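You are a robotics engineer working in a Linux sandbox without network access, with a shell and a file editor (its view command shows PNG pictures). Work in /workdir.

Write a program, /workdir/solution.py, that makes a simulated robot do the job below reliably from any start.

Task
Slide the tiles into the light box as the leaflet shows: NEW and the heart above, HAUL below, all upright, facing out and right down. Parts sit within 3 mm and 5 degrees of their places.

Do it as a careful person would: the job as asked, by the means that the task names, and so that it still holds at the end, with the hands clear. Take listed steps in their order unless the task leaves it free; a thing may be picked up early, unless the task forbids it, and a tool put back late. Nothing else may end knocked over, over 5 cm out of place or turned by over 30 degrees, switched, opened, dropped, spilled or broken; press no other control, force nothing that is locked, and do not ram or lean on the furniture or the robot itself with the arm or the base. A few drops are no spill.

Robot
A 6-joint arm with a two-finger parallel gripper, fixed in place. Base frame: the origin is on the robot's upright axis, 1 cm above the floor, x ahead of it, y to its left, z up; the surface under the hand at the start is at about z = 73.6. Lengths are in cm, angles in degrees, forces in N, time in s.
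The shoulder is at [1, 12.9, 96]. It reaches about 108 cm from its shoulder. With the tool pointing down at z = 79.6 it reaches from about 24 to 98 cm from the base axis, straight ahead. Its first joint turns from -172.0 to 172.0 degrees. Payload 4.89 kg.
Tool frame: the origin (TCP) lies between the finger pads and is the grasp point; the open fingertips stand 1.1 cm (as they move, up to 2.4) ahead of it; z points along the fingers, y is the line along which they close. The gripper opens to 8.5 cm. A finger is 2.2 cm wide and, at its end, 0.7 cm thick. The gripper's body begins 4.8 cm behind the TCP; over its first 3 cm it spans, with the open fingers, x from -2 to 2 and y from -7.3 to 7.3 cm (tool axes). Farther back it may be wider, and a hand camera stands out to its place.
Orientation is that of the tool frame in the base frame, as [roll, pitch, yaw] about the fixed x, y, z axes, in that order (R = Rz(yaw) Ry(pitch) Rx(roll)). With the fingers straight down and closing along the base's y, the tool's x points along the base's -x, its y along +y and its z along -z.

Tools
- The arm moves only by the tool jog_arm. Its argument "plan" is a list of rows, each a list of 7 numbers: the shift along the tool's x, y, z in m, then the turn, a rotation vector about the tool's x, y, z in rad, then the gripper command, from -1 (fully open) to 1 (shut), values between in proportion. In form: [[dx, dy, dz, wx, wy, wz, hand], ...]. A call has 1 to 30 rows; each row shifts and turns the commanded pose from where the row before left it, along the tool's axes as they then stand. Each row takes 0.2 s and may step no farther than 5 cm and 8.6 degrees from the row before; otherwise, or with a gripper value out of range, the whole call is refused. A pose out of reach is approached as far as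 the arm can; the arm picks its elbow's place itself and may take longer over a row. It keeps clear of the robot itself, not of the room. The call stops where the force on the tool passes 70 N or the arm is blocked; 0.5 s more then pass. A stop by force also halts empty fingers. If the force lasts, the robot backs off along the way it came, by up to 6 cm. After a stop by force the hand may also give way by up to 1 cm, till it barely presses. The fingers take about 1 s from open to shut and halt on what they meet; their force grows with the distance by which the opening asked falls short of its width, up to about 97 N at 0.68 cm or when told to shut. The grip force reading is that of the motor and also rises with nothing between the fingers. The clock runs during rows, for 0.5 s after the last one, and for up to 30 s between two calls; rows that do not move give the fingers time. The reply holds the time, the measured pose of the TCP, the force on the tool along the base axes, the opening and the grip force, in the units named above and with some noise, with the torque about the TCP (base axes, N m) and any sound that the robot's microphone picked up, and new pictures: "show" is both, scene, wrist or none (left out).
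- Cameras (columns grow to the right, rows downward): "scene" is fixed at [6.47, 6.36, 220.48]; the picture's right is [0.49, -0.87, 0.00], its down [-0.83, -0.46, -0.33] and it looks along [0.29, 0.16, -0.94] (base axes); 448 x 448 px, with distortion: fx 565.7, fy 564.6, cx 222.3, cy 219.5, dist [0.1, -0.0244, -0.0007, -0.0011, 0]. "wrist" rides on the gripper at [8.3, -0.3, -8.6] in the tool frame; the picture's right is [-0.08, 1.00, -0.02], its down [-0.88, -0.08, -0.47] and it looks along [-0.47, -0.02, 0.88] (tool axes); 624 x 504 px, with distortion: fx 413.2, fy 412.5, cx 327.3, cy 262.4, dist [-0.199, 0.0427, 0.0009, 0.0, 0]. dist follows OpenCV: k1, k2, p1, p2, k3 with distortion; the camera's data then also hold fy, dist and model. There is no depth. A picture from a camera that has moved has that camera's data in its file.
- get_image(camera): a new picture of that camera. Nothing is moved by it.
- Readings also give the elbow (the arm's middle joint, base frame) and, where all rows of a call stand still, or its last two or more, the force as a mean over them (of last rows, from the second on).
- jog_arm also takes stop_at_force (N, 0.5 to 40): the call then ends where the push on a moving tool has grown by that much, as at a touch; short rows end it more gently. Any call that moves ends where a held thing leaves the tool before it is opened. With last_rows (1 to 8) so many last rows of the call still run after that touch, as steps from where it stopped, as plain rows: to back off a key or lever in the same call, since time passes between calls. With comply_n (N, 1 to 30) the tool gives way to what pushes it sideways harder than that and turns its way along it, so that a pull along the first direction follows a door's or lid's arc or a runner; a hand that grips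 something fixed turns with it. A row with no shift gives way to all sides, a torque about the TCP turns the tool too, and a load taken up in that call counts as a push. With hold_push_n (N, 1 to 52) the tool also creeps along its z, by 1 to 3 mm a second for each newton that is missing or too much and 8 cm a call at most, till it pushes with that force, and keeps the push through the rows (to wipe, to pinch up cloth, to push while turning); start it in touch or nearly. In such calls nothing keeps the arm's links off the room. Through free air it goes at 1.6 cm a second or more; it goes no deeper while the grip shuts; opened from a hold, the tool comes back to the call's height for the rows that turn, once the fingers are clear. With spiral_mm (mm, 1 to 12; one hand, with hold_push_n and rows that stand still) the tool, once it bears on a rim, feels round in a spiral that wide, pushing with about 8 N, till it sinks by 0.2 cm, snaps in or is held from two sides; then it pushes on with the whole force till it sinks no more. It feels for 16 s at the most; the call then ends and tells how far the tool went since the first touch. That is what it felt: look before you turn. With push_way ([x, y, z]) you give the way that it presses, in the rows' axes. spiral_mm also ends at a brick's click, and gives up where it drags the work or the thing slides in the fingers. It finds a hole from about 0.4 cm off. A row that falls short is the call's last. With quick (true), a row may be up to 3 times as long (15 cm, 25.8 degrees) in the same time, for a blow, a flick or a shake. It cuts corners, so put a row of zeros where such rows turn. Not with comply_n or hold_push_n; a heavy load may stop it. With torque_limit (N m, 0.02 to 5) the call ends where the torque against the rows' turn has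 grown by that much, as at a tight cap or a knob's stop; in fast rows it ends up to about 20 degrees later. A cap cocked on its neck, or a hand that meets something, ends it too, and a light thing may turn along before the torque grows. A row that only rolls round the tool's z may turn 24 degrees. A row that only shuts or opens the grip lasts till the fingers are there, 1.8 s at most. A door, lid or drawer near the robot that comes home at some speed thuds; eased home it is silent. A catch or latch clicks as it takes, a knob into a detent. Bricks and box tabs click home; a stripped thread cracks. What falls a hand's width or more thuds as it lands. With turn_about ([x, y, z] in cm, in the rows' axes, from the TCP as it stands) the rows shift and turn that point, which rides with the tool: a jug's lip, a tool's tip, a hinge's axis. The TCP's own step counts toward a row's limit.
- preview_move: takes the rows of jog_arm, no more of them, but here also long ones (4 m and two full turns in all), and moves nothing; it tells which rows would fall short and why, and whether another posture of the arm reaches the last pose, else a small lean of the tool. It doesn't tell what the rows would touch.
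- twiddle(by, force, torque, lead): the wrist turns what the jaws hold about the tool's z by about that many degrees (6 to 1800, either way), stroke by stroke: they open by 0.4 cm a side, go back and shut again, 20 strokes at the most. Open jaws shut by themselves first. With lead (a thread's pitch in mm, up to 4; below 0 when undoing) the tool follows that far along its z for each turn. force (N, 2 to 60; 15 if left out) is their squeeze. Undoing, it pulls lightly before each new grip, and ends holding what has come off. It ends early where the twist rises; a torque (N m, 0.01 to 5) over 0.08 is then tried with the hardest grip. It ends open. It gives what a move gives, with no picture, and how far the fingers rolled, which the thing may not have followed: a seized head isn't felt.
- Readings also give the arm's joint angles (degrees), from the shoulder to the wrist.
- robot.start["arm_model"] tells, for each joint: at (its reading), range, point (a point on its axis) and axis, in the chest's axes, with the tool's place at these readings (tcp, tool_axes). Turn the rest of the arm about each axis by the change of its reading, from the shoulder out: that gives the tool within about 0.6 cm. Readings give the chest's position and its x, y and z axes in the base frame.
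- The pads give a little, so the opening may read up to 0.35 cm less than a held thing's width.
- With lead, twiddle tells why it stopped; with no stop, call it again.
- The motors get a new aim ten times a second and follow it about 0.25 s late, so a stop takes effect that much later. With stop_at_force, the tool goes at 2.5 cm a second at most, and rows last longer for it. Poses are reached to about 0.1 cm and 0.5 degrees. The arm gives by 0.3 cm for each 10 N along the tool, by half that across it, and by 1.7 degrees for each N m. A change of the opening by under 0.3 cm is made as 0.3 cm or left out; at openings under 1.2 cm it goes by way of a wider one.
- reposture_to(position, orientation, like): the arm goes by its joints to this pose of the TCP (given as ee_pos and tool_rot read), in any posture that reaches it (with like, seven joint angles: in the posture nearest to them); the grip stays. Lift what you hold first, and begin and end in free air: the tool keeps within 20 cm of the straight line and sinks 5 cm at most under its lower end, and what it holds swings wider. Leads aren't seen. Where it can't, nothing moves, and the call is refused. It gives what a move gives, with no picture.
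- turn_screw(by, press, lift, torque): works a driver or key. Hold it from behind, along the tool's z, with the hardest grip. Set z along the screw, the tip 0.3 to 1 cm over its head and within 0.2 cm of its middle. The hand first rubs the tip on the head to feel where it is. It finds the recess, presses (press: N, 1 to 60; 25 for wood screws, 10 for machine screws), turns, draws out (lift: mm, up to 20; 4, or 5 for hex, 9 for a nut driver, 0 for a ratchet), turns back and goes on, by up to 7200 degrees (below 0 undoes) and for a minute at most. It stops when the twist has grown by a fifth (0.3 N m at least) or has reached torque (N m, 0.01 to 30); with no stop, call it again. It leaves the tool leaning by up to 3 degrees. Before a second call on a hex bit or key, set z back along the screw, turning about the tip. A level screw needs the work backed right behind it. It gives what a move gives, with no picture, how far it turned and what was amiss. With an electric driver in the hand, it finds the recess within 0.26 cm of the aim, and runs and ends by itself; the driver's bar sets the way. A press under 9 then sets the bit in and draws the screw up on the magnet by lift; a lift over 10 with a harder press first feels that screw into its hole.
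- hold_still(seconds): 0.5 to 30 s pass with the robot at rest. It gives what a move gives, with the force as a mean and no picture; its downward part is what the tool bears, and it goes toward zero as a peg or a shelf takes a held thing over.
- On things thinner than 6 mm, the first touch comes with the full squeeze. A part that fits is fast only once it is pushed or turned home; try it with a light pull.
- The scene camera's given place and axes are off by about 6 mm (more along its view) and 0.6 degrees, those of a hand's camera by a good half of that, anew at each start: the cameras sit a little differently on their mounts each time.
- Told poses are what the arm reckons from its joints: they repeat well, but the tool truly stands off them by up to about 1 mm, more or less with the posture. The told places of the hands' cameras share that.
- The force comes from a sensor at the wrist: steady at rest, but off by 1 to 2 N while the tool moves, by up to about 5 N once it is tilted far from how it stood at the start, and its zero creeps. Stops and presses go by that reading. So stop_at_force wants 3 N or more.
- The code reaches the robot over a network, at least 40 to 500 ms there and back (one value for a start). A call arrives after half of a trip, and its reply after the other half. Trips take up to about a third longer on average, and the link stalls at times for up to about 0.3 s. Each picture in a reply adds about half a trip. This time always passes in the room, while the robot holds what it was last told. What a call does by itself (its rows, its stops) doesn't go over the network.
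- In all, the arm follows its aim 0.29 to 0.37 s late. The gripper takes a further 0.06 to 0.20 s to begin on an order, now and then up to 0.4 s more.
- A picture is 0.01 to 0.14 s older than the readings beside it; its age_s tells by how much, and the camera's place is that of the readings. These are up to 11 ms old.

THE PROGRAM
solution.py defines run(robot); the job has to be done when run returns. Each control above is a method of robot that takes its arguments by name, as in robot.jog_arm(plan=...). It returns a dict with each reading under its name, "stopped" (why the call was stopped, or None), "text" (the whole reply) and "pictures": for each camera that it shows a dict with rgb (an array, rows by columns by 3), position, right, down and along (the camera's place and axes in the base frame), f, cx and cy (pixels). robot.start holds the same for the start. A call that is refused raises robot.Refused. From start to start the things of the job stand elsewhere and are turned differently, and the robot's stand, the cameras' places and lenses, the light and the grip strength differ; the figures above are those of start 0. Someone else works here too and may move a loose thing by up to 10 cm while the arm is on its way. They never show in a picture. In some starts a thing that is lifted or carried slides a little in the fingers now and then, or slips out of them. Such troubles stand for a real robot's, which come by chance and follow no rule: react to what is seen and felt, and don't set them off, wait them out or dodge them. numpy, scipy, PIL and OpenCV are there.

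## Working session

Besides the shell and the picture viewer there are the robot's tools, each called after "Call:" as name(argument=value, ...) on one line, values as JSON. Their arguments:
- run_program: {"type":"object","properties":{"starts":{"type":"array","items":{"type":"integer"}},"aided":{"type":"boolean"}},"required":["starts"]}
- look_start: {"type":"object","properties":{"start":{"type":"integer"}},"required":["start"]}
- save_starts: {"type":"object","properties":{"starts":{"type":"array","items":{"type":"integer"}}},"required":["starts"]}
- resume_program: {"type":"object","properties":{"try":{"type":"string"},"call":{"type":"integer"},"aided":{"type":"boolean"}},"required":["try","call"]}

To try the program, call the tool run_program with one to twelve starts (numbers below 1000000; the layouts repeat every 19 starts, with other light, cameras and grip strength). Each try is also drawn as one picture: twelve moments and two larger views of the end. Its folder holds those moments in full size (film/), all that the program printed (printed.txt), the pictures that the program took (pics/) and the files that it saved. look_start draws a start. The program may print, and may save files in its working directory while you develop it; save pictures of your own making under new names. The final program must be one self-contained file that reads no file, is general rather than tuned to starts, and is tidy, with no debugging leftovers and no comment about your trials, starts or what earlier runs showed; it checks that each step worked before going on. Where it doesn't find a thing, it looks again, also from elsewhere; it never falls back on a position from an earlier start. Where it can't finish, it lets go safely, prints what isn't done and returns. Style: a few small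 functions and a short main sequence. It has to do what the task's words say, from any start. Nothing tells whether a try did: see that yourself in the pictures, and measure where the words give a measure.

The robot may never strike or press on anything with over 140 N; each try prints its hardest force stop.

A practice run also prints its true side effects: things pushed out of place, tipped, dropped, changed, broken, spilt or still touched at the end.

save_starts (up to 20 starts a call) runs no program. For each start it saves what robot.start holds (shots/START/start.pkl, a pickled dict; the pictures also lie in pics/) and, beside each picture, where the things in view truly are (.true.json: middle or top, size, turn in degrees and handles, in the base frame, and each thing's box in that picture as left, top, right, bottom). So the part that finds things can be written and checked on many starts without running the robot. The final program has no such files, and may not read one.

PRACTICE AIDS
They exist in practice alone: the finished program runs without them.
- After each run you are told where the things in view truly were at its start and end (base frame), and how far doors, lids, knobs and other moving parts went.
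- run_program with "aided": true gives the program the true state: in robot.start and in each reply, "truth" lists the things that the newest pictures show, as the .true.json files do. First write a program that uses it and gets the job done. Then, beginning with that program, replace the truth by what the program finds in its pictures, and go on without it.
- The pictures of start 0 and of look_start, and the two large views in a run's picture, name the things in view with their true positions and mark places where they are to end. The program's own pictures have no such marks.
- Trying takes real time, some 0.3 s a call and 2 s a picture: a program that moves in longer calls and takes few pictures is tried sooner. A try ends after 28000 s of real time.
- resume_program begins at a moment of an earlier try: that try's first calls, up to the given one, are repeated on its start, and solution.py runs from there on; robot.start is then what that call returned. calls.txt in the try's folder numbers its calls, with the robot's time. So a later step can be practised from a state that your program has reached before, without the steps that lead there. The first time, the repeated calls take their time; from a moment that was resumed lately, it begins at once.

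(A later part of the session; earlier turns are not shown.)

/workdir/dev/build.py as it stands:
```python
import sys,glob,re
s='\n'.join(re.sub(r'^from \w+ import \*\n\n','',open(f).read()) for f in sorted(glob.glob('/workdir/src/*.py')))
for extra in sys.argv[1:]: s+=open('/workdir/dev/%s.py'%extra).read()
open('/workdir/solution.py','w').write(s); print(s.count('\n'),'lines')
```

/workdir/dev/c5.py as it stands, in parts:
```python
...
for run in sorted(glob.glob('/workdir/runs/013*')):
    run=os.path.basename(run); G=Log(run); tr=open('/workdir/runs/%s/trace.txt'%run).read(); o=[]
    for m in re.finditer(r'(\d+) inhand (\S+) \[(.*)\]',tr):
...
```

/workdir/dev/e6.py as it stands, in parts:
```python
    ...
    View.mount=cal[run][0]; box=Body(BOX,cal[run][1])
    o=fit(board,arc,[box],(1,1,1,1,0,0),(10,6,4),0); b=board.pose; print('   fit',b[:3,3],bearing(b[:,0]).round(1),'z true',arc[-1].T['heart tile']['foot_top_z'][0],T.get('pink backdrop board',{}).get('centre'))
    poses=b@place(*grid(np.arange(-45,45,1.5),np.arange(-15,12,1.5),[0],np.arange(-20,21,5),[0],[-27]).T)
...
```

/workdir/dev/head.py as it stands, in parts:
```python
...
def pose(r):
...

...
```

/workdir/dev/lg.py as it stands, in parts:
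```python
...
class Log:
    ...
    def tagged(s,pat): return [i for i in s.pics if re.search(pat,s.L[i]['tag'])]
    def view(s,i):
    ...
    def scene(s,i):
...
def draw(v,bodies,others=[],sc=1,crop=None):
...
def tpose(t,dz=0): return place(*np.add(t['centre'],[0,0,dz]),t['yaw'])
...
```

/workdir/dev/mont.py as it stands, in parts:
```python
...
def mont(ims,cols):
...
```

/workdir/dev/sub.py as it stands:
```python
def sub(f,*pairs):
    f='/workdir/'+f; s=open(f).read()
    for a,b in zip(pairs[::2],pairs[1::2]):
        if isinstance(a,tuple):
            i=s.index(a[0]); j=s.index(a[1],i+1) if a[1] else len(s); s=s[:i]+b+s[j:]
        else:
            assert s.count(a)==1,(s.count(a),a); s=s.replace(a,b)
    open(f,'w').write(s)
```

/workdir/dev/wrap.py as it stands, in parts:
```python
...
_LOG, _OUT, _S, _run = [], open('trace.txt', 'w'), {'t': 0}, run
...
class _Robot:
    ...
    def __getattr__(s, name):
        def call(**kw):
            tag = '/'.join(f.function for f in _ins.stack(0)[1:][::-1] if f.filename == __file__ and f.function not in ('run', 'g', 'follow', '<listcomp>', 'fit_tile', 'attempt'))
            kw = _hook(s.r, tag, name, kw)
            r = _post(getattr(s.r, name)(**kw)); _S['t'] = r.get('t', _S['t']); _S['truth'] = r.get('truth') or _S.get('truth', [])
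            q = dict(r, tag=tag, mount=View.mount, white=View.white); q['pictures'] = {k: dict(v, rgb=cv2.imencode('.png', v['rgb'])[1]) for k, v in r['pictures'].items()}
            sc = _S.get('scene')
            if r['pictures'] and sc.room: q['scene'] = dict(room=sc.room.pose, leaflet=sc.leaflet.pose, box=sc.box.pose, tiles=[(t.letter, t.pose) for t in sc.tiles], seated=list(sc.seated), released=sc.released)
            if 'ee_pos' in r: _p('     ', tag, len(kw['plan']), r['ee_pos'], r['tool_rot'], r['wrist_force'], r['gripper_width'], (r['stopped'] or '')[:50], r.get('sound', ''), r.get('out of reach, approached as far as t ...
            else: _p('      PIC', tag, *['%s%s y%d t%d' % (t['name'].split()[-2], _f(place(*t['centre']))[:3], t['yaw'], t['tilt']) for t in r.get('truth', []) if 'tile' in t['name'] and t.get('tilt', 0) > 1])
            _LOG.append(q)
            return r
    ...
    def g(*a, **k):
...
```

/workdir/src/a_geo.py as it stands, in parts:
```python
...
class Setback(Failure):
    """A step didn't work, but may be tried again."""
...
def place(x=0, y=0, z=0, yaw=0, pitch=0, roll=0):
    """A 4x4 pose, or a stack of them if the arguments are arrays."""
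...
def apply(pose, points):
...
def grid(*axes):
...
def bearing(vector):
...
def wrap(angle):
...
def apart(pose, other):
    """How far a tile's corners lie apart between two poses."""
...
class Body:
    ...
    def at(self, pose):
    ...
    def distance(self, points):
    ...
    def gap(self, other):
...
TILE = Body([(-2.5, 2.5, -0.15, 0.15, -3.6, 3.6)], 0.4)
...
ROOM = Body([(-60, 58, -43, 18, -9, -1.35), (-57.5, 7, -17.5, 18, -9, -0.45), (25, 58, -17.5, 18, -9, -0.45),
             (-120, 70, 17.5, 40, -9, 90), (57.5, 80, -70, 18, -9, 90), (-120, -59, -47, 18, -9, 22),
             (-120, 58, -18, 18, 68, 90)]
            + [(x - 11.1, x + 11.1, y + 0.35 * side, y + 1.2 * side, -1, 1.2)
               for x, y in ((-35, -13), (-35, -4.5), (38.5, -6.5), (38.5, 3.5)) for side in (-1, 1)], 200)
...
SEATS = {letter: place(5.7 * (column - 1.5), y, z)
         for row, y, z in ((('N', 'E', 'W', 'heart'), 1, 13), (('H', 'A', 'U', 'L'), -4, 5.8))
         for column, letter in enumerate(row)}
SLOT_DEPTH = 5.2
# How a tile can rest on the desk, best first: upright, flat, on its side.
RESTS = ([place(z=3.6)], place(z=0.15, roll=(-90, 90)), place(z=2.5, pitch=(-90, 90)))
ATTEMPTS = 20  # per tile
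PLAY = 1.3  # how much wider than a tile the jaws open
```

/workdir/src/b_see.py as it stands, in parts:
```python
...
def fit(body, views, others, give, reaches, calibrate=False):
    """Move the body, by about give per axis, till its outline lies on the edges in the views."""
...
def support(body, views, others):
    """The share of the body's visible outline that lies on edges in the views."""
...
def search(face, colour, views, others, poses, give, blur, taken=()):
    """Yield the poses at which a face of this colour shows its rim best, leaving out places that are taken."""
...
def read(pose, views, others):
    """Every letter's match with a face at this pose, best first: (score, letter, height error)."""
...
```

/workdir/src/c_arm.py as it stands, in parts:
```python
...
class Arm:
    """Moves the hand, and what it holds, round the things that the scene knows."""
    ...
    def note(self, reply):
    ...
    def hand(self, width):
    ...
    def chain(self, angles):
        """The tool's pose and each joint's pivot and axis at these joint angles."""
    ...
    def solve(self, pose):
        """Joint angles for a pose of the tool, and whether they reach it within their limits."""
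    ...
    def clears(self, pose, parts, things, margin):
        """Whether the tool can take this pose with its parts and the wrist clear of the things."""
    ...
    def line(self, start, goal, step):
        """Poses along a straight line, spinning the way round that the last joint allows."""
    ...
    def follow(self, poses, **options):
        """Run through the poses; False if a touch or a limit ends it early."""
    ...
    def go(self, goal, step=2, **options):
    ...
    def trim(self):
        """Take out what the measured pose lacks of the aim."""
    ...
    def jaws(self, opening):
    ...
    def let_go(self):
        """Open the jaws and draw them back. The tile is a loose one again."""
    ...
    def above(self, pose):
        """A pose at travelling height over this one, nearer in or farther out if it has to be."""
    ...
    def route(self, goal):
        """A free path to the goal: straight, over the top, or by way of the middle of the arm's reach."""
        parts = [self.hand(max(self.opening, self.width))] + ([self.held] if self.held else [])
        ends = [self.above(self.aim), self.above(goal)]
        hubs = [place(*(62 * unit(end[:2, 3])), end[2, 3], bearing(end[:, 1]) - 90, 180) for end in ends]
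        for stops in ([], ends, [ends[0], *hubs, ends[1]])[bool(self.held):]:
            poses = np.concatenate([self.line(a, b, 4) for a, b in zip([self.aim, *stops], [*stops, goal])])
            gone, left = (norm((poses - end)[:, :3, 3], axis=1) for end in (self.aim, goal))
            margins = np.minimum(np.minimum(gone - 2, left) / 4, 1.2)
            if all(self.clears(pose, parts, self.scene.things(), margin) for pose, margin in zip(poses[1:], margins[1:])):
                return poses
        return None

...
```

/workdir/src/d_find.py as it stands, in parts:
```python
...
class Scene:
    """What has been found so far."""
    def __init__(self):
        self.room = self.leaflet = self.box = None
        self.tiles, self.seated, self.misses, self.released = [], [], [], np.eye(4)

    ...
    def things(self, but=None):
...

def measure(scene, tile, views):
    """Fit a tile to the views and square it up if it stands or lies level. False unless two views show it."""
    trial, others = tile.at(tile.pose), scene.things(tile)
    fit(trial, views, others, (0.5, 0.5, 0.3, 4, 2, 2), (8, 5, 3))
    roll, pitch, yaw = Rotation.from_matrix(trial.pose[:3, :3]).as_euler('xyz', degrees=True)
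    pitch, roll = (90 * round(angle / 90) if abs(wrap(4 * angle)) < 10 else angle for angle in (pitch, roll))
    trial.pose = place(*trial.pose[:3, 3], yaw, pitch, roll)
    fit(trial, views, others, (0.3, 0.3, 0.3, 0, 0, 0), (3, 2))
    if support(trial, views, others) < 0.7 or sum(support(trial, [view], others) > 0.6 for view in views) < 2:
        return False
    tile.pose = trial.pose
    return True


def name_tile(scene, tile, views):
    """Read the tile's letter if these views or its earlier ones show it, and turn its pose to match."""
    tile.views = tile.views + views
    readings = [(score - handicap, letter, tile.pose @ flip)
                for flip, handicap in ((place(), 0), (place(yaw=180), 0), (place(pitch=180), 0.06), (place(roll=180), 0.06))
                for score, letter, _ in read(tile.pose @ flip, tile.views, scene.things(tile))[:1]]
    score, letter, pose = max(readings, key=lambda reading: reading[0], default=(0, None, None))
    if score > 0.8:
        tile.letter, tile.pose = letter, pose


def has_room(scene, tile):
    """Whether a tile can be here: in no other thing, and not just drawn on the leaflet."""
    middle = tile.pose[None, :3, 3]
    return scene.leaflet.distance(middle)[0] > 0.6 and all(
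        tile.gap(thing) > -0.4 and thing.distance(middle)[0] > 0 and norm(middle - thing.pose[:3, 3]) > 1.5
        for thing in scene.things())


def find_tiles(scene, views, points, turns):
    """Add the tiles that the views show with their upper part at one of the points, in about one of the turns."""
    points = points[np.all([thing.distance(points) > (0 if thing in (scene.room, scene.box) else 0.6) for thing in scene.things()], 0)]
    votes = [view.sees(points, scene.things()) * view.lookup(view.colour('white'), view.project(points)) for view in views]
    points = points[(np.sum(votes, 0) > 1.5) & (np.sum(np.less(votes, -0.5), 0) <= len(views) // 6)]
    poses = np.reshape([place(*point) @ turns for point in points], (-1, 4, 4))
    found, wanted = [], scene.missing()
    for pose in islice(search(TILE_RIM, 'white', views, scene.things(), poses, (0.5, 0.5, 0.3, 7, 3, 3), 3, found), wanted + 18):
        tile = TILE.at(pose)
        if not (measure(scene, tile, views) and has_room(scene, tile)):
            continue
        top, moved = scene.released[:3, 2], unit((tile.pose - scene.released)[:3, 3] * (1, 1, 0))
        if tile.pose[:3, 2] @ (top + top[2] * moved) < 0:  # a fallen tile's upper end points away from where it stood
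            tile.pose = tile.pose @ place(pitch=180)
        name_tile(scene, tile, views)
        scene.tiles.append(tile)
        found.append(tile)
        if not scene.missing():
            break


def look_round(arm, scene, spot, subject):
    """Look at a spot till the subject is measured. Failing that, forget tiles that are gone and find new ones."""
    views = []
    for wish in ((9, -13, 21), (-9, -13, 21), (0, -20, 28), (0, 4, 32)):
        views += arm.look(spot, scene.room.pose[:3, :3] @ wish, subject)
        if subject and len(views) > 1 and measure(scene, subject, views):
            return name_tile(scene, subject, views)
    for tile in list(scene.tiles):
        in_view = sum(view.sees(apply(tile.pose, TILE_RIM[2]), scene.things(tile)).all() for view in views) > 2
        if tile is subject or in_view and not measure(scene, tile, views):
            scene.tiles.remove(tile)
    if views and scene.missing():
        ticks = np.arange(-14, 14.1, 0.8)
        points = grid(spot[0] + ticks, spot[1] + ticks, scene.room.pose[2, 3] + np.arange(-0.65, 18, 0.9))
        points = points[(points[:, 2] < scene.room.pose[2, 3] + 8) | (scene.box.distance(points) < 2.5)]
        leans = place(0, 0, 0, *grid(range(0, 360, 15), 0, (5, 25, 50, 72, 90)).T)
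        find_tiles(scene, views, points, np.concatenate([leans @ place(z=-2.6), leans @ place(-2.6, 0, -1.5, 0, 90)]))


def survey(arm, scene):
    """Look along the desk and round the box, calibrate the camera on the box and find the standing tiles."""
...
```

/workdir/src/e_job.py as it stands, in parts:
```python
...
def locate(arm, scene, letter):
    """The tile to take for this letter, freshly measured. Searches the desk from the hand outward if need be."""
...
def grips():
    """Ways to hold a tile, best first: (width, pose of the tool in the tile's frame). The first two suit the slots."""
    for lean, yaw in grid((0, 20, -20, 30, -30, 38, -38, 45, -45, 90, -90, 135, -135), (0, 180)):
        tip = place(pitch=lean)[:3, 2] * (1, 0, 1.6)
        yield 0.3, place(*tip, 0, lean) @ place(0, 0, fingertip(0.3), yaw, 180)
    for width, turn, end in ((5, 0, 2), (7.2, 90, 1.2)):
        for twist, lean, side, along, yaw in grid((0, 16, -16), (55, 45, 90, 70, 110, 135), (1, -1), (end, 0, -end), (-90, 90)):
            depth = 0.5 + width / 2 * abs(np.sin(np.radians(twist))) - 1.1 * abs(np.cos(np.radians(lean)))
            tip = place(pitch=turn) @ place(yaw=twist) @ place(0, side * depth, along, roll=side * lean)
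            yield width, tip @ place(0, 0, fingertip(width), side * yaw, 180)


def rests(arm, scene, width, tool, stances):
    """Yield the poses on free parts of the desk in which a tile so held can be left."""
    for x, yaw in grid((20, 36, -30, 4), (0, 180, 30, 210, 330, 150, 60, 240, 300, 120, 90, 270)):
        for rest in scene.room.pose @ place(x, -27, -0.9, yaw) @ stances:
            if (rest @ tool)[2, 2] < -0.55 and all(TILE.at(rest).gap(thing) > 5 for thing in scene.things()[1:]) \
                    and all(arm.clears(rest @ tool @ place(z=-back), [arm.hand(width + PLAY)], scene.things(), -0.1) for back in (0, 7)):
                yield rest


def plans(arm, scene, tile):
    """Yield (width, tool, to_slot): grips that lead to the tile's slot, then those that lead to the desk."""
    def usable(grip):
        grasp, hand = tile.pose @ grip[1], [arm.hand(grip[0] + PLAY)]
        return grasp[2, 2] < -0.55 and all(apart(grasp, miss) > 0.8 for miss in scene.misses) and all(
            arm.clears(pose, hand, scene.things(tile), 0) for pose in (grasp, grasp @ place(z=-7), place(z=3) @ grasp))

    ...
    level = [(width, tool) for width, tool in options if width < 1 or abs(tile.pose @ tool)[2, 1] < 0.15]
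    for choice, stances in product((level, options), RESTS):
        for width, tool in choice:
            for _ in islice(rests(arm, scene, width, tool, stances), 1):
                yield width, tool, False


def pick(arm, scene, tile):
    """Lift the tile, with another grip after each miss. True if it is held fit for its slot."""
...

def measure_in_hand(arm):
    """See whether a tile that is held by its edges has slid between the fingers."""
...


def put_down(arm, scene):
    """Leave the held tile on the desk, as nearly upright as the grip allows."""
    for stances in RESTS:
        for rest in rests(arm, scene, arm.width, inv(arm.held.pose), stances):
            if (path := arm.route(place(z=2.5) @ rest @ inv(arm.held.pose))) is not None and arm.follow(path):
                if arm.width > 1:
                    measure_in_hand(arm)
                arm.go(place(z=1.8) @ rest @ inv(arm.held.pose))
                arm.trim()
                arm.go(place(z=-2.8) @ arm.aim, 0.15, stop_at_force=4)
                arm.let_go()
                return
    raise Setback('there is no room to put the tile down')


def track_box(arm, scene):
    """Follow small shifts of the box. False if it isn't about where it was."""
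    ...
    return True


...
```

View /workdir/dev/a.png

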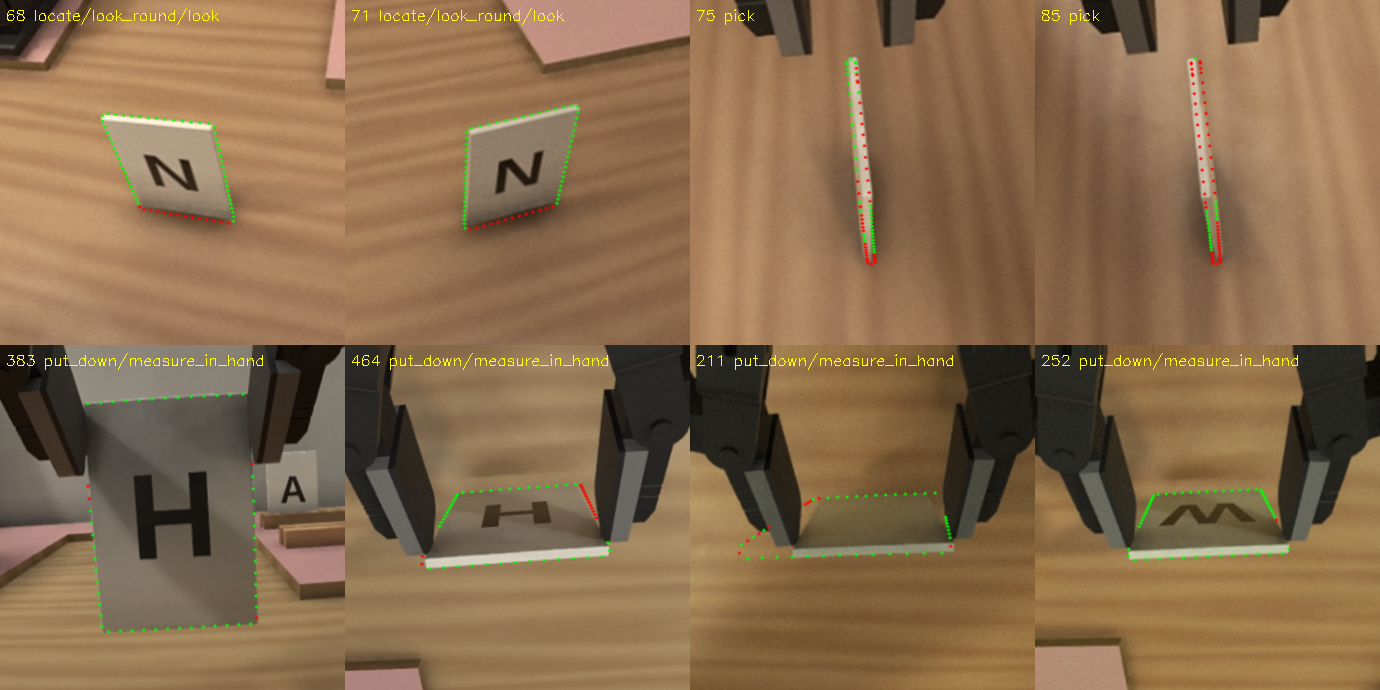

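```bash
cd /workdir && cat > dev/c6.py <<'E'
"""python3 c6.py batch start:letter ... : last state of failed tiles"""
import sys; sys.path[:0]=['/workdir/dev']
from lg import *
ims=[]
for a in sys.argv[2:]:
    s,L=a.split(':'); run='%s_start%s'%(sys.argv[1],s); G=Log(run); name='heart tile' if L=='heart' else 'letter %s tile'%L.lower()
    tr=open('/workdir/runs/%s/trace.txt'%run).read(); first=int(re.search(r"(\d+) choose \('%s'"%L,tr)[1]); end=[int(x) for x in re.findall(r'(\d+) FAIL',tr) if int(x)>first][0]
    seen=[(i,t) for i in G.pics if first<=i<=end for t in G.L[i]['truth'] if t['name']==name]; T=seen[-1][1]
    ids=[i for i,t in seen if norm(np.subtract(t['centre'],T['centre']))<.3 and 'look_round' in G.L[i]['tag']]
    S=G.scene(seen[-1][0]); B=inv(S.room.pose)
    print(a,'true',(B@tpose(T))[:3,3],round(bearing((B@tpose(T))[:,0])),T['tilt'],'ids',ids[:4],'rel',(B@G.L[seen[-1][0]]['scene']['released'])[:3,3],'box',(B@S.box.pose)[:2,3],[(t.letter,(B@t.pose)[:3,3].round(1).tolist()) for t in S.tiles if t.letter in (L,None)])
    for i in ids[:3:2] if len(ids)>2 else (ids*2)[:2]:
        v=G.view(i); S=G.scene(i); im=draw(v,[],[],1,(np.array(T['centre']),260)); cv2.putText(im,a,(5,250),0,.6,(0,255,255),2); ims.append(im)
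cv2.imwrite('/workdir/dev/a.png',mont(ims,6))
E
python3 dev/c6.py 013 2002:A 2003:W 2003:U 2004:heart 2005:W 2009:W 2009:H 2009:U 2010:H
```

```text
2002:A true [ 24.99 -34.57  -0.6 ] -27 90 ids [622, 625, 628, 631] rel [ 10.91 -25.92  26.04] box [-6.22 -9.78] [(None, [-10.3, -14.4, 4.8])]
2003:W true [-11.7   -9.17  18.31] -8 1 ids [148, 151, 154, 161] rel [ -4.81 -11.3   23.96] box [ -7.75 -11.59] []
2003:U true [-42.5  -13.22   3.71] 0 5 ids [494, 497, 500, 503] rel [-43.09 -12.92   6.7 ] box [ -7.66 -11.65] [(None, [-8.0, -2.7, 2.6])]
2004:heart true [-29.36  -1.58   2.36] -90 90 ids [316, 319, 322, 326] rel [-19.79  -5.84  23.97] box [ -7.94 -11.1 ] []
2005:W true [-35.88 -13.07   2.58] -120 90 ids [371, 374, 377, 380] rel [-41.25 -12.81  23.98] box [-8.32 -9.23] [(None, [-5.1, -12.7, 3.7])]
2009:W true [-22.47 -10.51   1.  ] -2 90 ids [387, 390, 393, 397] rel [-19.89  -8.16  23.96] box [ -7.38 -11.32] [(None, [-22.4, -10.4, 1.1])]
2009:H true [-29.72 -20.56  -0.3 ] 19 97 ids [581, 584, 587, 590] rel [-16.04 -15.23  24.02] box [ -7.38 -11.24] [(None, [-22.4, -10.4, 1.1]), (None, [-29.6, -20.5, -0.1])]
2009:U true [-27.66  -8.17   1.  ] -180 76 ids [694, 697, 700, 703] rel [-27.62  -6.42   6.62] box [ -7.4  -11.32] [(None, [-22.5, -10.4, 1.0]), (None, [-29.6, -20.5, -0.1]), (None, [-27.7, -8.1, 1.1])]
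2010:H true [-10.38 -16.31   9.01] -20 56 ids [230, 233, 236, 239] rel [-10.83 -16.44  23.97] box [ -1.8  -13.98] []
```

View /workdir/dev/a.png

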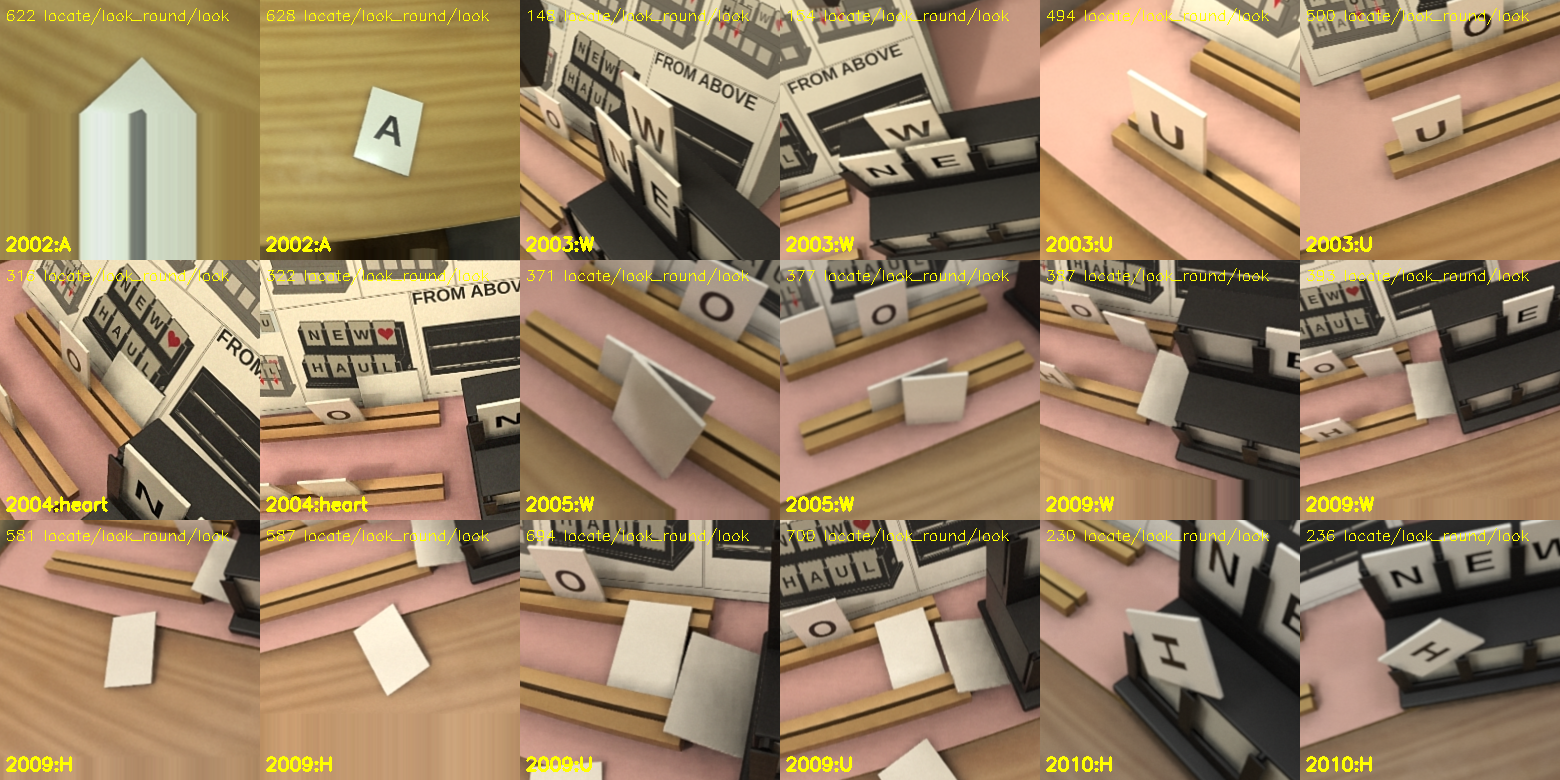

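```bash
cd /workdir && grep -c 'left the tool' runs/013*/trace.txt | tr '\n' ' '; grep -h 'stopped' runs/013*/trace.txt | grep -v 'changed b\|left the tool\|injected' | cut -c1-190; python3 dev/tr.py 013_start2008 H 8; grep 'measure (True, None' runs/013_start200[235]/trace.txt | grep -E '\-10\.[23].*-14\.[34]|-[78]\.[09].* -2\.[67]|-5\.[01].*-12\.[67]' | awk '!s[$1]++' | cut -c1-170; python3 - <<'E'
import sys; sys.path[:0]=['/workdir/dev']
from lg import *
G=Log('013_start2008'); i=G.tagged('^pick')[-1]; v=G.view(i); S=G.scene(i); A=G.arm; A.scene=S; A.note(G.L[-1]); A.aim=A.pose
t=min(S.tiles,key=lambda t:norm(t.pose[:3,3]-A.pose[:3,3])); S.tiles.remove(t); A.held=TILE.at(inv(A.pose)@place(z=3)@t.pose); A.opening=A.width
print(A.pose.round(2),A.solve(A.pose),A.above(A.pose)[:3,3],A.solve(A.above(A.pose)))
parts=[A.hand(A.width),A.held]
for p in A.line(A.aim,A.above(A.aim),4): print(p[:3,3],A.solve(p)[1],[round(min(q.at(p@q.pose).gap(x) for x in S.things()),1) for q in parts],round(S.room.distance(A.chain(A.solve(p)[0])[1][2:]).min(),1))
E
```

```text
runs/013_start2001/trace.txt:0 runs/013_start2002/trace.txt:8 runs/013_start2003/trace.txt:0 runs/013_start2004/trace.txt:0 runs/013_start2005/trace.txt:0 runs/013_start2006/trace.txt:4 runs/013_start2007/trace.txt:1 runs/013_start2008/trace.txt:0 runs/013_start2009/trace.txt:0 runs/013_start2010/trace.txt:0  362.0  155       locate/look_round/look 23 [33.52, 35.63, 116.03] [174.8, 3.7, -167.6] [0.3, 0.4, 0.4] 8.5 stopped in row 5: the arm was blocked (hand on som  
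 763.4  323       locate/look_round/look 24 [39.19, 43.73, 116.01] [173.7, 6.4, -175.6] [-0.4, 0.4, -1.8] 8.5 stopped in row 7: the arm was blocked (hand on som  
1147.5  511       put_down 6 [63.57, 2.97, 89.85] [-179.8, -20.3, 132.1] [-2.2, 1.3, 2.0] 0.27 stopped in row 6: the force on the tool passed its  
 452.1  180       locate/look_round/look 5 [47.52, 25.12, 116.04] [175.5, 7.4, -148.8] [0.2, 0.6, -0.2] 8.47 stopped in row 5: the force on the tool passed its  
 455.7  181       locate/look_round/look 23 [47.44, 25.15, 115.91] [175.3, 6.4, -154.3] [-0.1, 0.3, -0.2] 8.47 stopped in row 3: the arm was blocked; the command  
1053.2  394       locate/look_round/look 24 [41.27, 32.03, 115.34] [173.9, 6.7, 179.5] [-0.1, 1.1, -0.5] 8.52 stopped in row 7: the arm was blocked; the command  
013_start2008 H 545 plan H [46.6 3.6 3.6 0.0 0.0 -179.9] True 0.3 z[0.0 0.0 -1.0] | 554 INJECT | 557 SETBACK the tile is not in the | 559 true 53.9 -1.3 0.3 y-135 t90 | 576 plan H [53.9 -1.3 0.4 -90.0 -4.2 -87.4] False 5 z[0.0 0.9 0.3] | 585 SETBACK there is no room to put | 585 FAIL H could not be fitted | 585 SETBACK there is no room to put
runs/013_start2002/trace.txt:2005.9  761 measure (True, None, array([-10.27, -14.39,   4.79, -77.95,  83.78, -75.75]), [0.7, 0.74, 0.72, 0.73]) [0s]
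runs/013_start2003/trace.txt:1314.3  540 measure (True, None, array([ -8.02,  -2.68,   2.59,  46.29,   0.  , 176.2 ]), [0.79, 0.88, 0.86, 0.87]) [0s]
runs/013_start2003/trace.txt:1350.9  546 measure (True, None, array([ -8.04,  -2.67,   2.6 ,  46.2 ,   0.  , 176.38]), [0.79, 0.83]) [0s]
runs/013_start2003/trace.txt:1363.0  552 measure (True, None, array([ -8.03,  -2.68,   2.6 ,  46.71,   0.  , 176.6 ]), [0.79, 0.83]) [0s]
runs/013_start2003/trace.txt:1375.0  558 measure (True, None, array([ -8.03,  -2.64,   2.62,  46.42,   0.  , 176.4 ]), [0.79, 0.8]) [0s]
runs/013_start2003/trace.txt:1387.5  564 measure (True, None, array([ -8.03,  -2.66,   2.58,  46.46,   0.  , 176.7 ]), [0.79, 0.83]) [0s]
runs/013_start2003/trace.txt:1399.9  570 measure (True, None, array([ -8.02,  -2.67,   2.61,  46.21,   0.  , 176.48]), [0.79, 0.82]) [0s]
runs/013_start2003/trace.txt:1412.5  576 measure (True, None, array([ -8.04,  -2.66,   2.61,  46.35,   0.  , 176.42]), [0.79, 0.78]) [0s]
runs/013_start2003/trace.txt:1425.2  582 measure (True, None, array([ -8.03,  -2.62,   2.54,  45.89,   0.  , 176.39]), [0.79, 0.8]) [0s]
runs/013_start2003/trace.txt:1438.1  588 measure (True, None, array([ -8.02,  -2.66,   2.58,  45.95,   0.  , 176.52]), [0.79, 0.8]) [0s]
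runs/013_start2003/trace.txt:1451.0  594 measure (True, None, array([ -8.04,  -2.69,   2.66,  46.22,   0.  , 177.27]), [0.79, 0.72]) [0s]
runs/013_start2005/trace.txt:1382.0  557 measure (True, None, array([ -5.07, -12.73,   3.68,   3.84,   0.  ,   6.61]), [0.58, 0.6, 0.65, 0.61]) [0s]
runs/013_start2005/trace.txt:1419.6  575 measure (True, None, array([ -5.06, -12.74,   3.69,   3.89,   0.  ,   6.45]), [0.6, 0.62, 0.65, 0.65]) [0s]
runs/013_start2005/trace.txt:1452.8  590 measure (True, None, array([ -5.08, -12.76,   3.72,   3.89,   0.  ,   6.07]), [0.64, 0.59, 0.65]) [0s]
runs/013_start2005/trace.txt:1485.9  605 measure (True, None, array([ -5.03, -12.77,   3.76,   3.95,   0.  ,   4.83]), [0.64, 0.59, 0.65]) [0s]
runs/013_start2005/trace.txt:1510.8  620 measure (True, None, array([ -5.07, -12.75,   3.74,   4.08,   0.  ,   6.11]), [0.64, 0.59, 0.65, 0.52]) [0s]
runs/013_start2005/trace.txt:1544.5  635 measure (True, None, array([ -5.07, -12.75,   3.74,   4.08,   0.  ,   6.11]), [0.64, 0.59, 0.65]) [0s]
runs/013_start2005/trace.txt:1582.5  653 measure (True, None, array([ -5.07, -12.74,   3.7 ,   3.93,   0.  ,   6.3 ]), [0.64, 0.59, 0.65, 0.61]) [0s]
[[-0.67  0.71  0.21 98.18]
 [ 0.66  0.7  -0.28 -6.12]
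 [-0.34 -0.05 -0.94 80.1 ]
 [ 0.    0.    0.    1.  ]] (array([ -8.49,  67.19,  40.96, 122.89, 104.  ,  34.42]), True) [ 98.18  -6.12 102.82] (array([ -8.49,  63.46,  14.78,  92.98, 104.  ,  34.42]), True)
[98.18 -6.12 83.89] True [0.5, -0.2] 7.3
[98.18 -6.12 87.67] True [0.5, -0.2] 7.3
[98.18 -6.12 91.46] True [0.5, -0.2] 7.3
[98.18 -6.12 95.25] True [0.5, -0.2] 7.3
[98.18 -6.12 99.03] True [0.5, -0.2] 7.3
[ 98.18  -6.12 102.82] True [0.5, -0.2] 7.3
[ 98.18  -6.12 102.82] True [0.5, -0.2] 7.3
```

```bash
cd /workdir && python3 - <<'E'
import sys; sys.path[:0]=['/workdir/dev']
from lg import *
for run in glob.glob('runs/013*'):
    G=Log(os.path.basename(run))
    for i,r in enumerate(G.L):
        if r.get('stopped') and ('blocked' in r['stopped'] or 'passed' in r['stopped']) and 'look' in r['tag']:
            S=G.scene([k for k in G.pics if k<i][-1]); A=G.arm; A.note(r); q=A.solve(A.pose)[0]
            print(run[-4:],r['stopped'][17:130],q.round(),apply(inv(S.room.pose),A.chain(q)[1][2:]).round().tolist(),(inv(S.room.pose)@A.pose)[:3,3].round())
from sub import sub
sub('src/a_geo.py',
("# How a tile can rest on the desk","ATTEMPTS"),
'''# How and where a tile can rest, from the board's middle: upright on the board, flat on the desk, on its side.
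STANDS, BEDS = place((34, 28, 40, 46, -53), -15.3), place((30, 18, 42, -30), -25, -0.9)
RESTS = ((STANDS, place(z=3.6)), (BEDS, place(z=0.15, roll=(-90, 90))), (STANDS, place(z=2.5, pitch=(-90, 90))))
''')
sub('src/c_arm.py',
"        for stops in ([], ends, [ends[0], *hubs, ends[1]])[bool(self.held):]:\n",
"        ways = [(1.2, []), *product((1.2, -0.3), (ends, [ends[0], *hubs, ends[1]]))]\n        for room, stops in ways[bool(self.held):]:\n",
"left) / 4, 1.2)","left) / 4, room)")
sub('src/d_find.py',
("def has_room(","def find_tiles("),
'''def has_room(scene, tile):
    """Whether a tile can be here: in no other thing, no drawing on the leaflet and no window of the box."""
    middle, from_box = tile.pose[None, :3, 3], scene.box.distance(apply(tile.pose, tile.points))
    if scene.leaflet.distance(middle)[0] < 0.6 or from_box.min() < -0.2 and from_box.max() < 1:
        return False
    return all(tile.gap(thing) > -0.4 and norm(middle - thing.pose[:3, 3]) > 1.5 for thing in scene.things()) \\
        and all(thing.distance(middle)[0] > 0 for thing in scene.things(scene.box))


''',
"np.arange(-0.65, 18, 0.9)","np.arange(-0.65, 22, 0.9)",
"""        points = points[(points[:, 2] < scene.room.pose[2, 3] + 8) | (scene.box.distance(points) < 2.5)]
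""","""        below = points - (0, 0, 5)
        points = points[np.min([scene.box.distance(points), scene.box.distance(below), below[:, 2] - scene.room.pose[2, 3]], 0) < 2.6]
""",
"np.concatenate([leans @ place(z=-2.6), leans @ place(-2.6, 0, -1.5, 0, 90)])",
"np.concatenate([leans @ place(z=-2.6), leans @ place(-2.6, 0, -1.5, 0, 90), wedged])",
"        find_tiles(scene, views, points, np.conc","        wedged = place(0, 0, -2.6, *grid(range(0, 360, 15), (30, 60)).T)\n        find_tiles(scene, views, points, np.conc",
("def measure(","def name_tile("),
'''def measure(scene, tile, views):
    """Fit a tile to the views, squared up if it stands or lies level. False unless two views show it."""
    free, others = tile.at(tile.pose), scene.things(tile)
    fit(free, views, others, (0.5, 0.5, 0.3, 4, 2, 2), (8, 5, 3))
    up = free.pose[2, :3]
    square = tile.at(free.pose @ place(0, 0, 0, *np.degrees(np.cross(up.round(), up))[::-1]))
    fit(square, views, others, (0.3, 0.3, 0.3, 0, 0, 0), (3, 2))
    for trial in (square, free) if abs(up).max() > np.cos(np.radians(3)) else (free,):
        if support(trial, views, others) > 0.7 and sum(support(trial, [view], others) > 0.6 for view in views) > 1:
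            tile.pose = trial.pose
            return True
    return False


''')
sub('src/e_job.py',
"(55, 45, 90, 70, 110, 135)","(45, 55, 90, 78, 102, 65, 115, 135)",
("def rests(","def plans("),
'''def rests(arm, scene, width, tool, spots, stances):
    """Yield the poses on free spots in which a tile so held can be left."""
    for spot, yaw in product(spots, (0, 180, 30, 210, 330, 150, 60, 240, 300, 120, 90, 270)):
        for rest in np.reshape(scene.room.pose @ spot @ place(yaw=yaw) @ stances, (-1, 4, 4)):
            if (rest @ tool)[2, 2] < -0.55 and all(TILE.at(rest).gap(thing) > 5 for thing in scene.things(scene.room)) \\
                    and all(arm.clears(rest @ tool @ place(z=-back), [arm.hand(width + PLAY)], scene.things(), -0.1) for back in (0, 7)):
                yield rest


''',
"for choice, stances in product((level, options), RESTS):","for choice, resting in product((level, options), RESTS):",
"rests(arm, scene, width, tool, stances), 1)","rests(arm, scene, width, tool, *resting), 1)",
("def measure_in_hand(","def track_box("),
'''def put_down(arm, scene):
    """Leave the held tile on a free spot, as nearly upright as the grip allows."""
    tool = inv(arm.held.pose)
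    for resting in RESTS:
        for rest in rests(arm, scene, arm.width, tool, *resting):
            if (path := arm.route(place(z=2) @ rest @ tool)) is not None and arm.follow(path):
                arm.trim()
                arm.go(place(z=-3) @ arm.aim, 0.15, stop_at_force=4)
                arm.let_go()
                return
    raise Setback('there is no room to put the tile down')


''')
E
cat > dev/stand.py <<'E'

_grips = grips
def _run(robot):
    global grips
    scene = Scene(); arm = Arm(robot, scene); survey(arm, scene)
    L = min((t for t in scene.tiles if t.letter in SEATS), key=lambda t: norm(t.pose[:2, 3] - (60, 10))).letter; out = []
    for k in range(14):
        face = k % 3 == 0
        try:
            tile = locate(arm, scene, L); letter = tile.letter
            out.append('t%d' % [t['tilt'] for t in _S['truth'] if t['name'] in ('letter %s tile' % L.lower(), L + ' tile')][0])
            grips = lambda: (g for g in _grips() if face or g[0] > 1)
            tile.letter = None
            scene.tiles.remove(tile); plan = next(plans(arm, scene, tile)); scene.tiles.append(tile)
            keep = plans; globals()['plans'] = lambda *a: iter([plan])
            try: pick(arm, scene, tile)
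            finally: globals()['plans'] = keep
            arm.held.letter = letter; put_down(arm, scene); out.append('| w%.1f' % plan[0])
        except Setback as e: out.append(str(e))
    print(*out)
E
python3 dev/build.py wrap stand; python3 - <<'E'
import sys; sys.path[:0]=['/workdir/src']
from a_geo import *
for P in (place(1,2,3,40,2,-1.5),place(1,2,3,40,1,88),place(1,2,3,140,89,30)):
    up=P[2,:3]; print((P @ place(0, 0, 0, *np.degrees(np.cross(up.round(), up))[::-1]))[2].round(3))
E
```

```text
2009  the force on the tool passed its limit at 70 N (the readings are from after the stop); the commanded pose is now [ 12.  -8.  96.  94.  83. -20.] [[-23.0, -69.0, 63.0], [-2.0, -35.0, 64.0], [-13.0, -29.0, 64.0], [-9.0, -19.0, 55.0]] [ -9. -17.  41.]
2009  the arm was blocked; the commanded pose is now the measured one [ 12.  -7.  96.  94.  84. -14.] [[-23.0, -69.0, 63.0], [-3.0, -35.0, 64.0], [-13.0, -28.0, 64.0], [-9.0, -19.0, 55.0]] [ -9. -17.  41.]
2009  the arm was blocked; the commanded pose is now the measured one [ 24. -10. 100.  99.  87.  25.] [[-22.0, -71.0, 63.0], [-10.0, -34.0, 63.0], [-22.0, -30.0, 63.0], [-19.0, -19.0, 54.0]] [-19. -17.  40.]
2004  the arm was blocked (hand on something outside); the commanded pose is now the measured one [38.  0. 90. 99. 88. 33.] [[-7.0, -67.0, 63.0], [-5.0, -28.0, 63.0], [-18.0, -27.0, 63.0], [-18.0, -16.0, 55.0]] [-18. -14.  40.]
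2003  the arm was blocked (hand on something outside); the commanded pose is now the measured one [ 33. -12. 100.  93.  86.  21.] [[-4.0, -72.0, 62.0], [6.0, -34.0, 64.0], [-6.0, -31.0, 64.0], [-4.0, -20.0, 55.0]] [ -4. -19.  41.]
932 lines
[-0. -0.  1.  3.]
[-0.  1.  0.  3.]
[-1.  0.  0.  3.]
```

```bash
cd /workdir && python3 - <<'E'
import sys; sys.path[:0]=['/workdir/dev']
from lg import *
P=[];Q=[]
for run in glob.glob('runs/013*'):
    G=Log(os.path.basename(run)); S=G.scene(G.pics[-1]); A=G.arm
    for i,r in enumerate(G.L):
        if 'ee_pos' in r and r['ee_pos'][2]>100 and not r.get('stopped'):
            A.note(r); p=apply(inv(S.room.pose),A.chain(A.solve(A.pose)[0])[1][2:]); P+=list(p)
            if r['tag'] in('survey/go','start'): Q+=list(p)
for X in (np.array(P),np.array(Q)): print([(v,round(X[(X[:,1]>v)&(X[:,1]<v+5),2].max(initial=0),1)) for v in range(-50,5,5)])
from sub import sub
sub('src/a_geo.py',"(-120, 58, -18, 18, 68, 90)","(-120, 58, -34, 18, 67, 90)")
E
python3 dev/build.py wrap stand
```

```text
[(-50, 63.3), (-45, 63.3), (-40, 62.8), (-35, 64.5), (-30, 62.1), (-25, 60.3), (-20, 60.3), (-15, 60.3), (-10, 60.3), (-5, 58.0), (0, 50.3)]
[(-50, 63.3), (-45, 63.3), (-40, 62.2), (-35, 60.3), (-30, 60.3), (-25, 47.7), (-20, 50.3), (-15, 0.0), (-10, 0.0), (-5, 0.0), (0, 0.0)]
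932 lines
```

Call:
run_program(starts=[2001,2008,2004], aided=true)

```text
start 2001: the program ran to its end; ended at 1336 s after 450 calls; force stops 0; side effects: none; picture: runs/014_start2001/film.png
truly, at the start (base frame, cm): light box middle [53.2, 39.1, 83.3], turned -49.0 degrees; letter n tile middle [89.0, 8.0, 79.6], turned 135.0 degrees; letter e tile middle [31.2, 54.2, 79.6], turned -52.0 degrees; letter w tile middle [80.6, 13.4, 79.6], turned -49.0 degrees; heart tile middle [44.4, 56.1, 79.6], turned 135.0 degrees; letter h tile middle [27.2, 61.5, 79.6], turned -45.0 degrees; letter a tile middle [90.5, 20.8, 79.6], turned -45.0 degrees; letter u tile middle [33.2, 67.5, 79.6], turned -45.0 degrees; letter l tile middle [103.1, 8.0, 79.6], turned 135.0 degrees; white carton front bottom flap middle [42.3, 50.4, 148.8], turned to 0.0 degrees (shut 90.0, open 0.0); white carton left bottom flap middle [42.0, 51.2, 149.5], turned to 0.0 degrees (shut 90.0, open 0.0)
truly, at the end (base frame, cm): light box middle [53.2, 39.1, 83.3], turned -49.0 degrees; letter n tile middle [89.0, 8.0, 79.6], turned 135.0 degrees; letter e tile middle [31.2, 54.2, 79.6], turned -52.0 degrees; letter w tile middle [77.1, 2.8, 76.0], turned 134.0 degrees; heart tile middle [44.4, 56.1, 79.6], turned 135.0 degrees; letter h tile middle [27.2, 61.5, 79.6], turned -45.0 degrees; letter a tile middle [90.5, 20.8, 79.6], turned -45.0 degrees; letter u tile middle [33.2, 67.5, 79.6], turned -45.0 degrees; letter l tile middle [103.1, 8.0, 79.6], turned 135.0 degrees; letter t tile middle [94.6, 2.3, 79.6], turned -45.0 degrees; pink backdrop board middle [66.6, 40.0, 76.3], turned -45.0 degrees
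truly, parts that move: white carton front bottom flap turns from 90 (shut) to 0 (open) degrees: 0 at the start, 0 to 0 on the way, 0 at the end; white carton left bottom flap turns from 90 (shut) to 0 (open) degrees: 0 at the start, 0 to 0 on the way, 0 at the end
t0 | w0.3 t101 | w5.0 t90 | w5.0 t90 | w5.0 t2 | w5.0 t90 | w5.0 t90 the tile is not where it was t90 | w5.0 t102 | w5.0 t101 | w5.0 t90 | w5.0 t90 | w5.0 t0 | w0.3 t100 | w5.0
t 1335.6 calls 451 cpu 252 MB 384 []

start 2008: the program ran to its end; ended at 916 s after 390 calls; force stops 0; side effects: none; picture: runs/014_start2008/film.png
truly, at the start (base frame, cm): light box middle [50.4, 34.3, 82.2], turned -48.0 degrees; letter n tile middle [77.8, 8.5, 78.5], turned -48.0 degrees; letter e tile middle [24.0, 59.0, 78.5], turned 132.0 degrees; letter w tile middle [28.1, 50.9, 78.5], turned 133.0 degrees; heart tile middle [84.2, 4.5, 78.5], turned 134.0 degrees; letter h tile middle [95.9, 3.2, 78.5], turned 132.0 degrees; letter a tile middle [29.1, 63.2, 78.5], turned 135.0 degrees; letter u tile middle [41.0, 52.7, 78.5], turned 132.0 degrees; letter l tile middle [85.3, 15.2, 78.5], turned -48.0 degrees; pink backdrop board middle [62.3, 35.6, 75.2], turned -48.0 degrees; title sign leaflet middle [47.7, 62.8, 88.2], turned -48.0 degrees; letter o tile middle [35.6, 58.7, 78.5], turned -48.0 degrees
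truly, at the end (base frame, cm): light box middle [52.7, 32.4, 82.2], turned -48.0 degrees; letter n tile middle [63.5, -3.4, 74.2], turned -48.0 degrees; letter e tile middle [24.0, 59.0, 78.5], turned 132.0 degrees; letter w tile middle [28.1, 50.9, 78.5], turned 133.0 degrees; heart tile middle [84.2, 4.5, 78.5], turned 134.0 degrees; letter h tile middle [95.9, 3.2, 78.5], turned 132.0 degrees; letter a tile middle [29.1, 63.2, 78.5], turned 135.0 degrees; letter u tile middle [41.0, 52.7, 78.5], turned 132.0 degrees; letter l tile middle [85.3, 15.2, 78.5], turned -48.0 degrees; letter t tile middle [88.5, -3.4, 78.5], turned -48.0 degrees; pink backdrop board middle [62.3, 35.6, 75.2], turned -48.0 degrees
t0 | w0.3 t0 | w5.0 t90 | w5.0 t90 | w5.0 t90 | w5.0 t90 | w5.0 t0 | w0.3 t0 | w5.0 t0 | w5.0 t0 | w0.3 t0 | w5.0 t0 | w5.0 t99 | w5.0 t90 | w5.0
t 916.0 calls 391 cpu 185 MB 354 []

start 2004: the program ran to its end; ended at 99 s after 36 calls; force stops 0; side effects: none; picture: runs/014_start2004/film.png
truly, at the start (base frame, cm): light box middle [47.7, 37.3, 83.0], turned -46.0 degrees; letter n tile middle [95.0, 6.4, 79.3], turned 126.0 degrees; letter e tile middle [30.4, 68.6, 79.3], turned 130.0 degrees; letter w tile middle [81.0, 4.7, 79.3], turned 130.0 degrees; heart tile middle [40.7, 56.3, 79.3], turned 130.0 degrees; letter h tile middle [75.9, 10.8, 79.3], turned 130.0 degrees; letter a tile middle [29.0, 57.0, 79.3], turned 130.0 degrees; letter u tile middle [23.9, 63.2, 79.3], turned 130.0 degrees; letter l tile middle [81.5, 16.0, 79.3], turned 129.0 degrees; letter o tile middle [35.5, 62.5, 79.3], turned -50.0 degrees
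truly, at the end (base frame, cm): light box middle [47.7, 37.3, 83.0], turned -46.0 degrees; letter n tile middle [95.0, 6.4, 79.3], turned 126.0 degrees; letter e tile middle [30.4, 68.6, 79.3], turned 130.0 degrees; letter w tile middle [81.0, 4.7, 79.3], turned 130.0 degrees; heart tile middle [40.7, 56.3, 79.3], turned 130.0 degrees; letter h tile middle [75.9, 10.8, 79.3], turned 130.0 degrees; letter a tile middle [29.0, 57.0, 79.3], turned 130.0 degrees; letter u tile middle [23.9, 63.2, 79.3], turned 130.0 degrees; letter l tile middle [81.5, 16.0, 79.3], turned 129.0 degrees; letter o tile middle [35.5, 62.5, 79.3], turned -50.0 degrees; title sign leaflet middle [47.8, 66.1, 88.9], turned -50.0 degrees; pink backdrop board middle [61.4, 38.4, 75.9], turned -50.0 degrees
Traceback (most recent call last):
  File "solution.py", line 910, in run
    try: _run(_Robot(robot))
         ~~~~^^^^^^^^^^^^^^^
  File "solution.py", line 918, in _run
    L = min((t for t in scene.tiles if t.letter in SEATS), key=lambda t: norm(t.pose[:2, 3] - (60, 10))).letter; out = []
        ~~~^^^^^^^^^^^^^^^^^^^^^^^^^^^^^^^^^^^^^^^^^^^^^^^^^^^^^^^^^^^^^^^^^^^^^^^^^^^^^^^^^^^^^^^^^^^^^
ValueError: min() iterable argument is empty

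t 99.1 calls 37 cpu 62 MB 333 []
```

```bash
cd /workdir && python3 - <<'E'
import sys; sys.path[:0]=['/workdir/dev']
from lg import *
G=Log('014_start2008'); last=None; S=G.scene(G.pics[-1])
for i in G.pics:
    for t in G.L[i]['truth']:
        if t['name']=='light box':
            if last and norm(np.subtract(t['centre'],last[1]))>.3:
                print(last,i,t['centre'])
                for j in range(last[0],i):
                    r=G.L[j]
                    if 'ee_pos' in r: G.arm.note(r); print(j,r['tag'][-22:],r['wrist_force'],round(G.arm.hand(G.arm.width).at(G.arm.pose).gap(S.box),1),r.get('sound',''),end=' | ')
            last=(i,t['centre'])
E
cat > dev/stand.py <<'E'

def _run(robot):
    scene = Scene(); arm = Arm(robot, scene); arm.go(place(6, 0, 109, 13) @ place(51, pitch=162), 4)
    def truth(): return {t['name']: t for t in robot.r.get_image(camera='wrist')['truth'] if 'yaw' in t}
    T = truth(); P = lambda t: place(*t['centre'], t['yaw'])
    board = P(T['letter t tile']) @ place(-46.5, 6.5, -3.6); scene.room = ROOM.at(board)
    scene.tiles = [TILE.at(P(t)) for n, t in T.items() if 'tile' in n]
    name = min((n for n in T if 'tile' in n), key=lambda n: norm(np.subtract(T[n]['centre'][:2], (60, 10))))
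    scene.tiles = [t for t in scene.tiles if apart(t.pose, P(T[name])) > 1]
    t = T[name]; rest = board @ place(30, -27, 2.7); res = {}
    edge = next(g for g in grips() if g[0] > 1 and g[1][2, 0] < 0)[1]
    for k in range(37):
        mode = 'ABCDEF'[k % 6]; flat = 60 < t['tilt'] < 120
        yaw = bearing(board[:, 0]); yaw += wrap(2 * (t['yaw'] - yaw)) / 2
        pose = place(*t['centre'], yaw, 0, -90 if flat else 0)
        width, tool = (5, edge) if flat or k % 7 % 2 else next(grips())
        arm.opening = width + PLAY; grasp = pose @ tool
        arm.go(grasp @ place(z=-7), 4); arm.go(grasp @ place(z=-2)); arm.trim(); arm.go(grasp, 0.3, stop_at_force=5)
        arm.jaws(max(width - 0.7, 0)); tool = tool @ place(z=-(inv(arm.pose) @ grasp)[2, 3])
        arm.go(place(z=8) @ arm.aim); arm.go(place(z=4) @ rest @ tool, 3); arm.go(place(z=1) @ rest @ tool); arm.trim(); z0 = arm.pose[2, 3]
        if mode == 'D':
            foot = truth()[name]['foot_top_z'][0]; arm.go(place(z=board[2, 3] - 0.87 - foot) @ arm.aim)
        else: arm.go(place(z=-2) @ arm.aim, 0.05 if mode == 'E' else 0.15, stop_at_force=3 if mode == 'E' else 4)
        z1 = arm.pose[2, 3]
        if mode in 'BF': arm.go(place(z=0.15) @ arm.aim)
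        if mode in 'CF': arm.jaws(width - 0.12) if width > 1 else 0
        a = truth()[name]
        arm.jaws(width + (0.3 if mode in 'CF' else PLAY)); b = truth().get(name, {})
        arm.go(place(z=2) @ arm.aim @ place(z=-6)); arm.opening = 8; arm.go(place(z=14) @ rest @ place(0, 0, 0, 90, 180), 4); t = truth()[name]
        res.setdefault(mode, []).append('%s%.2f/%.1f:%d>%s>%d' % ('f' if width < 1 else 'E' if flat else 'e', z0 - z1, a['foot_top_z'][0] - board[2, 3], min(a['tilt'], 180 - a['tilt']), min(b['tilt'], 180 - b['tilt']) if b else '?', min(t['tilt'], 180 - t['tilt'])))
    for m in res: print(m, *res[m])
E
python3 dev/build.py wrap stand
```

```text
(319, [50.4, 34.3, 82.2]) 322 [52.7, 32.4, 82.2]
320 run/locate/choose/look [0.0, -0.3, 0.2] 18.0  | 321 choose/look/picture/go [-0.2, -0.2, 0.2] 18.0  | 943 lines
```

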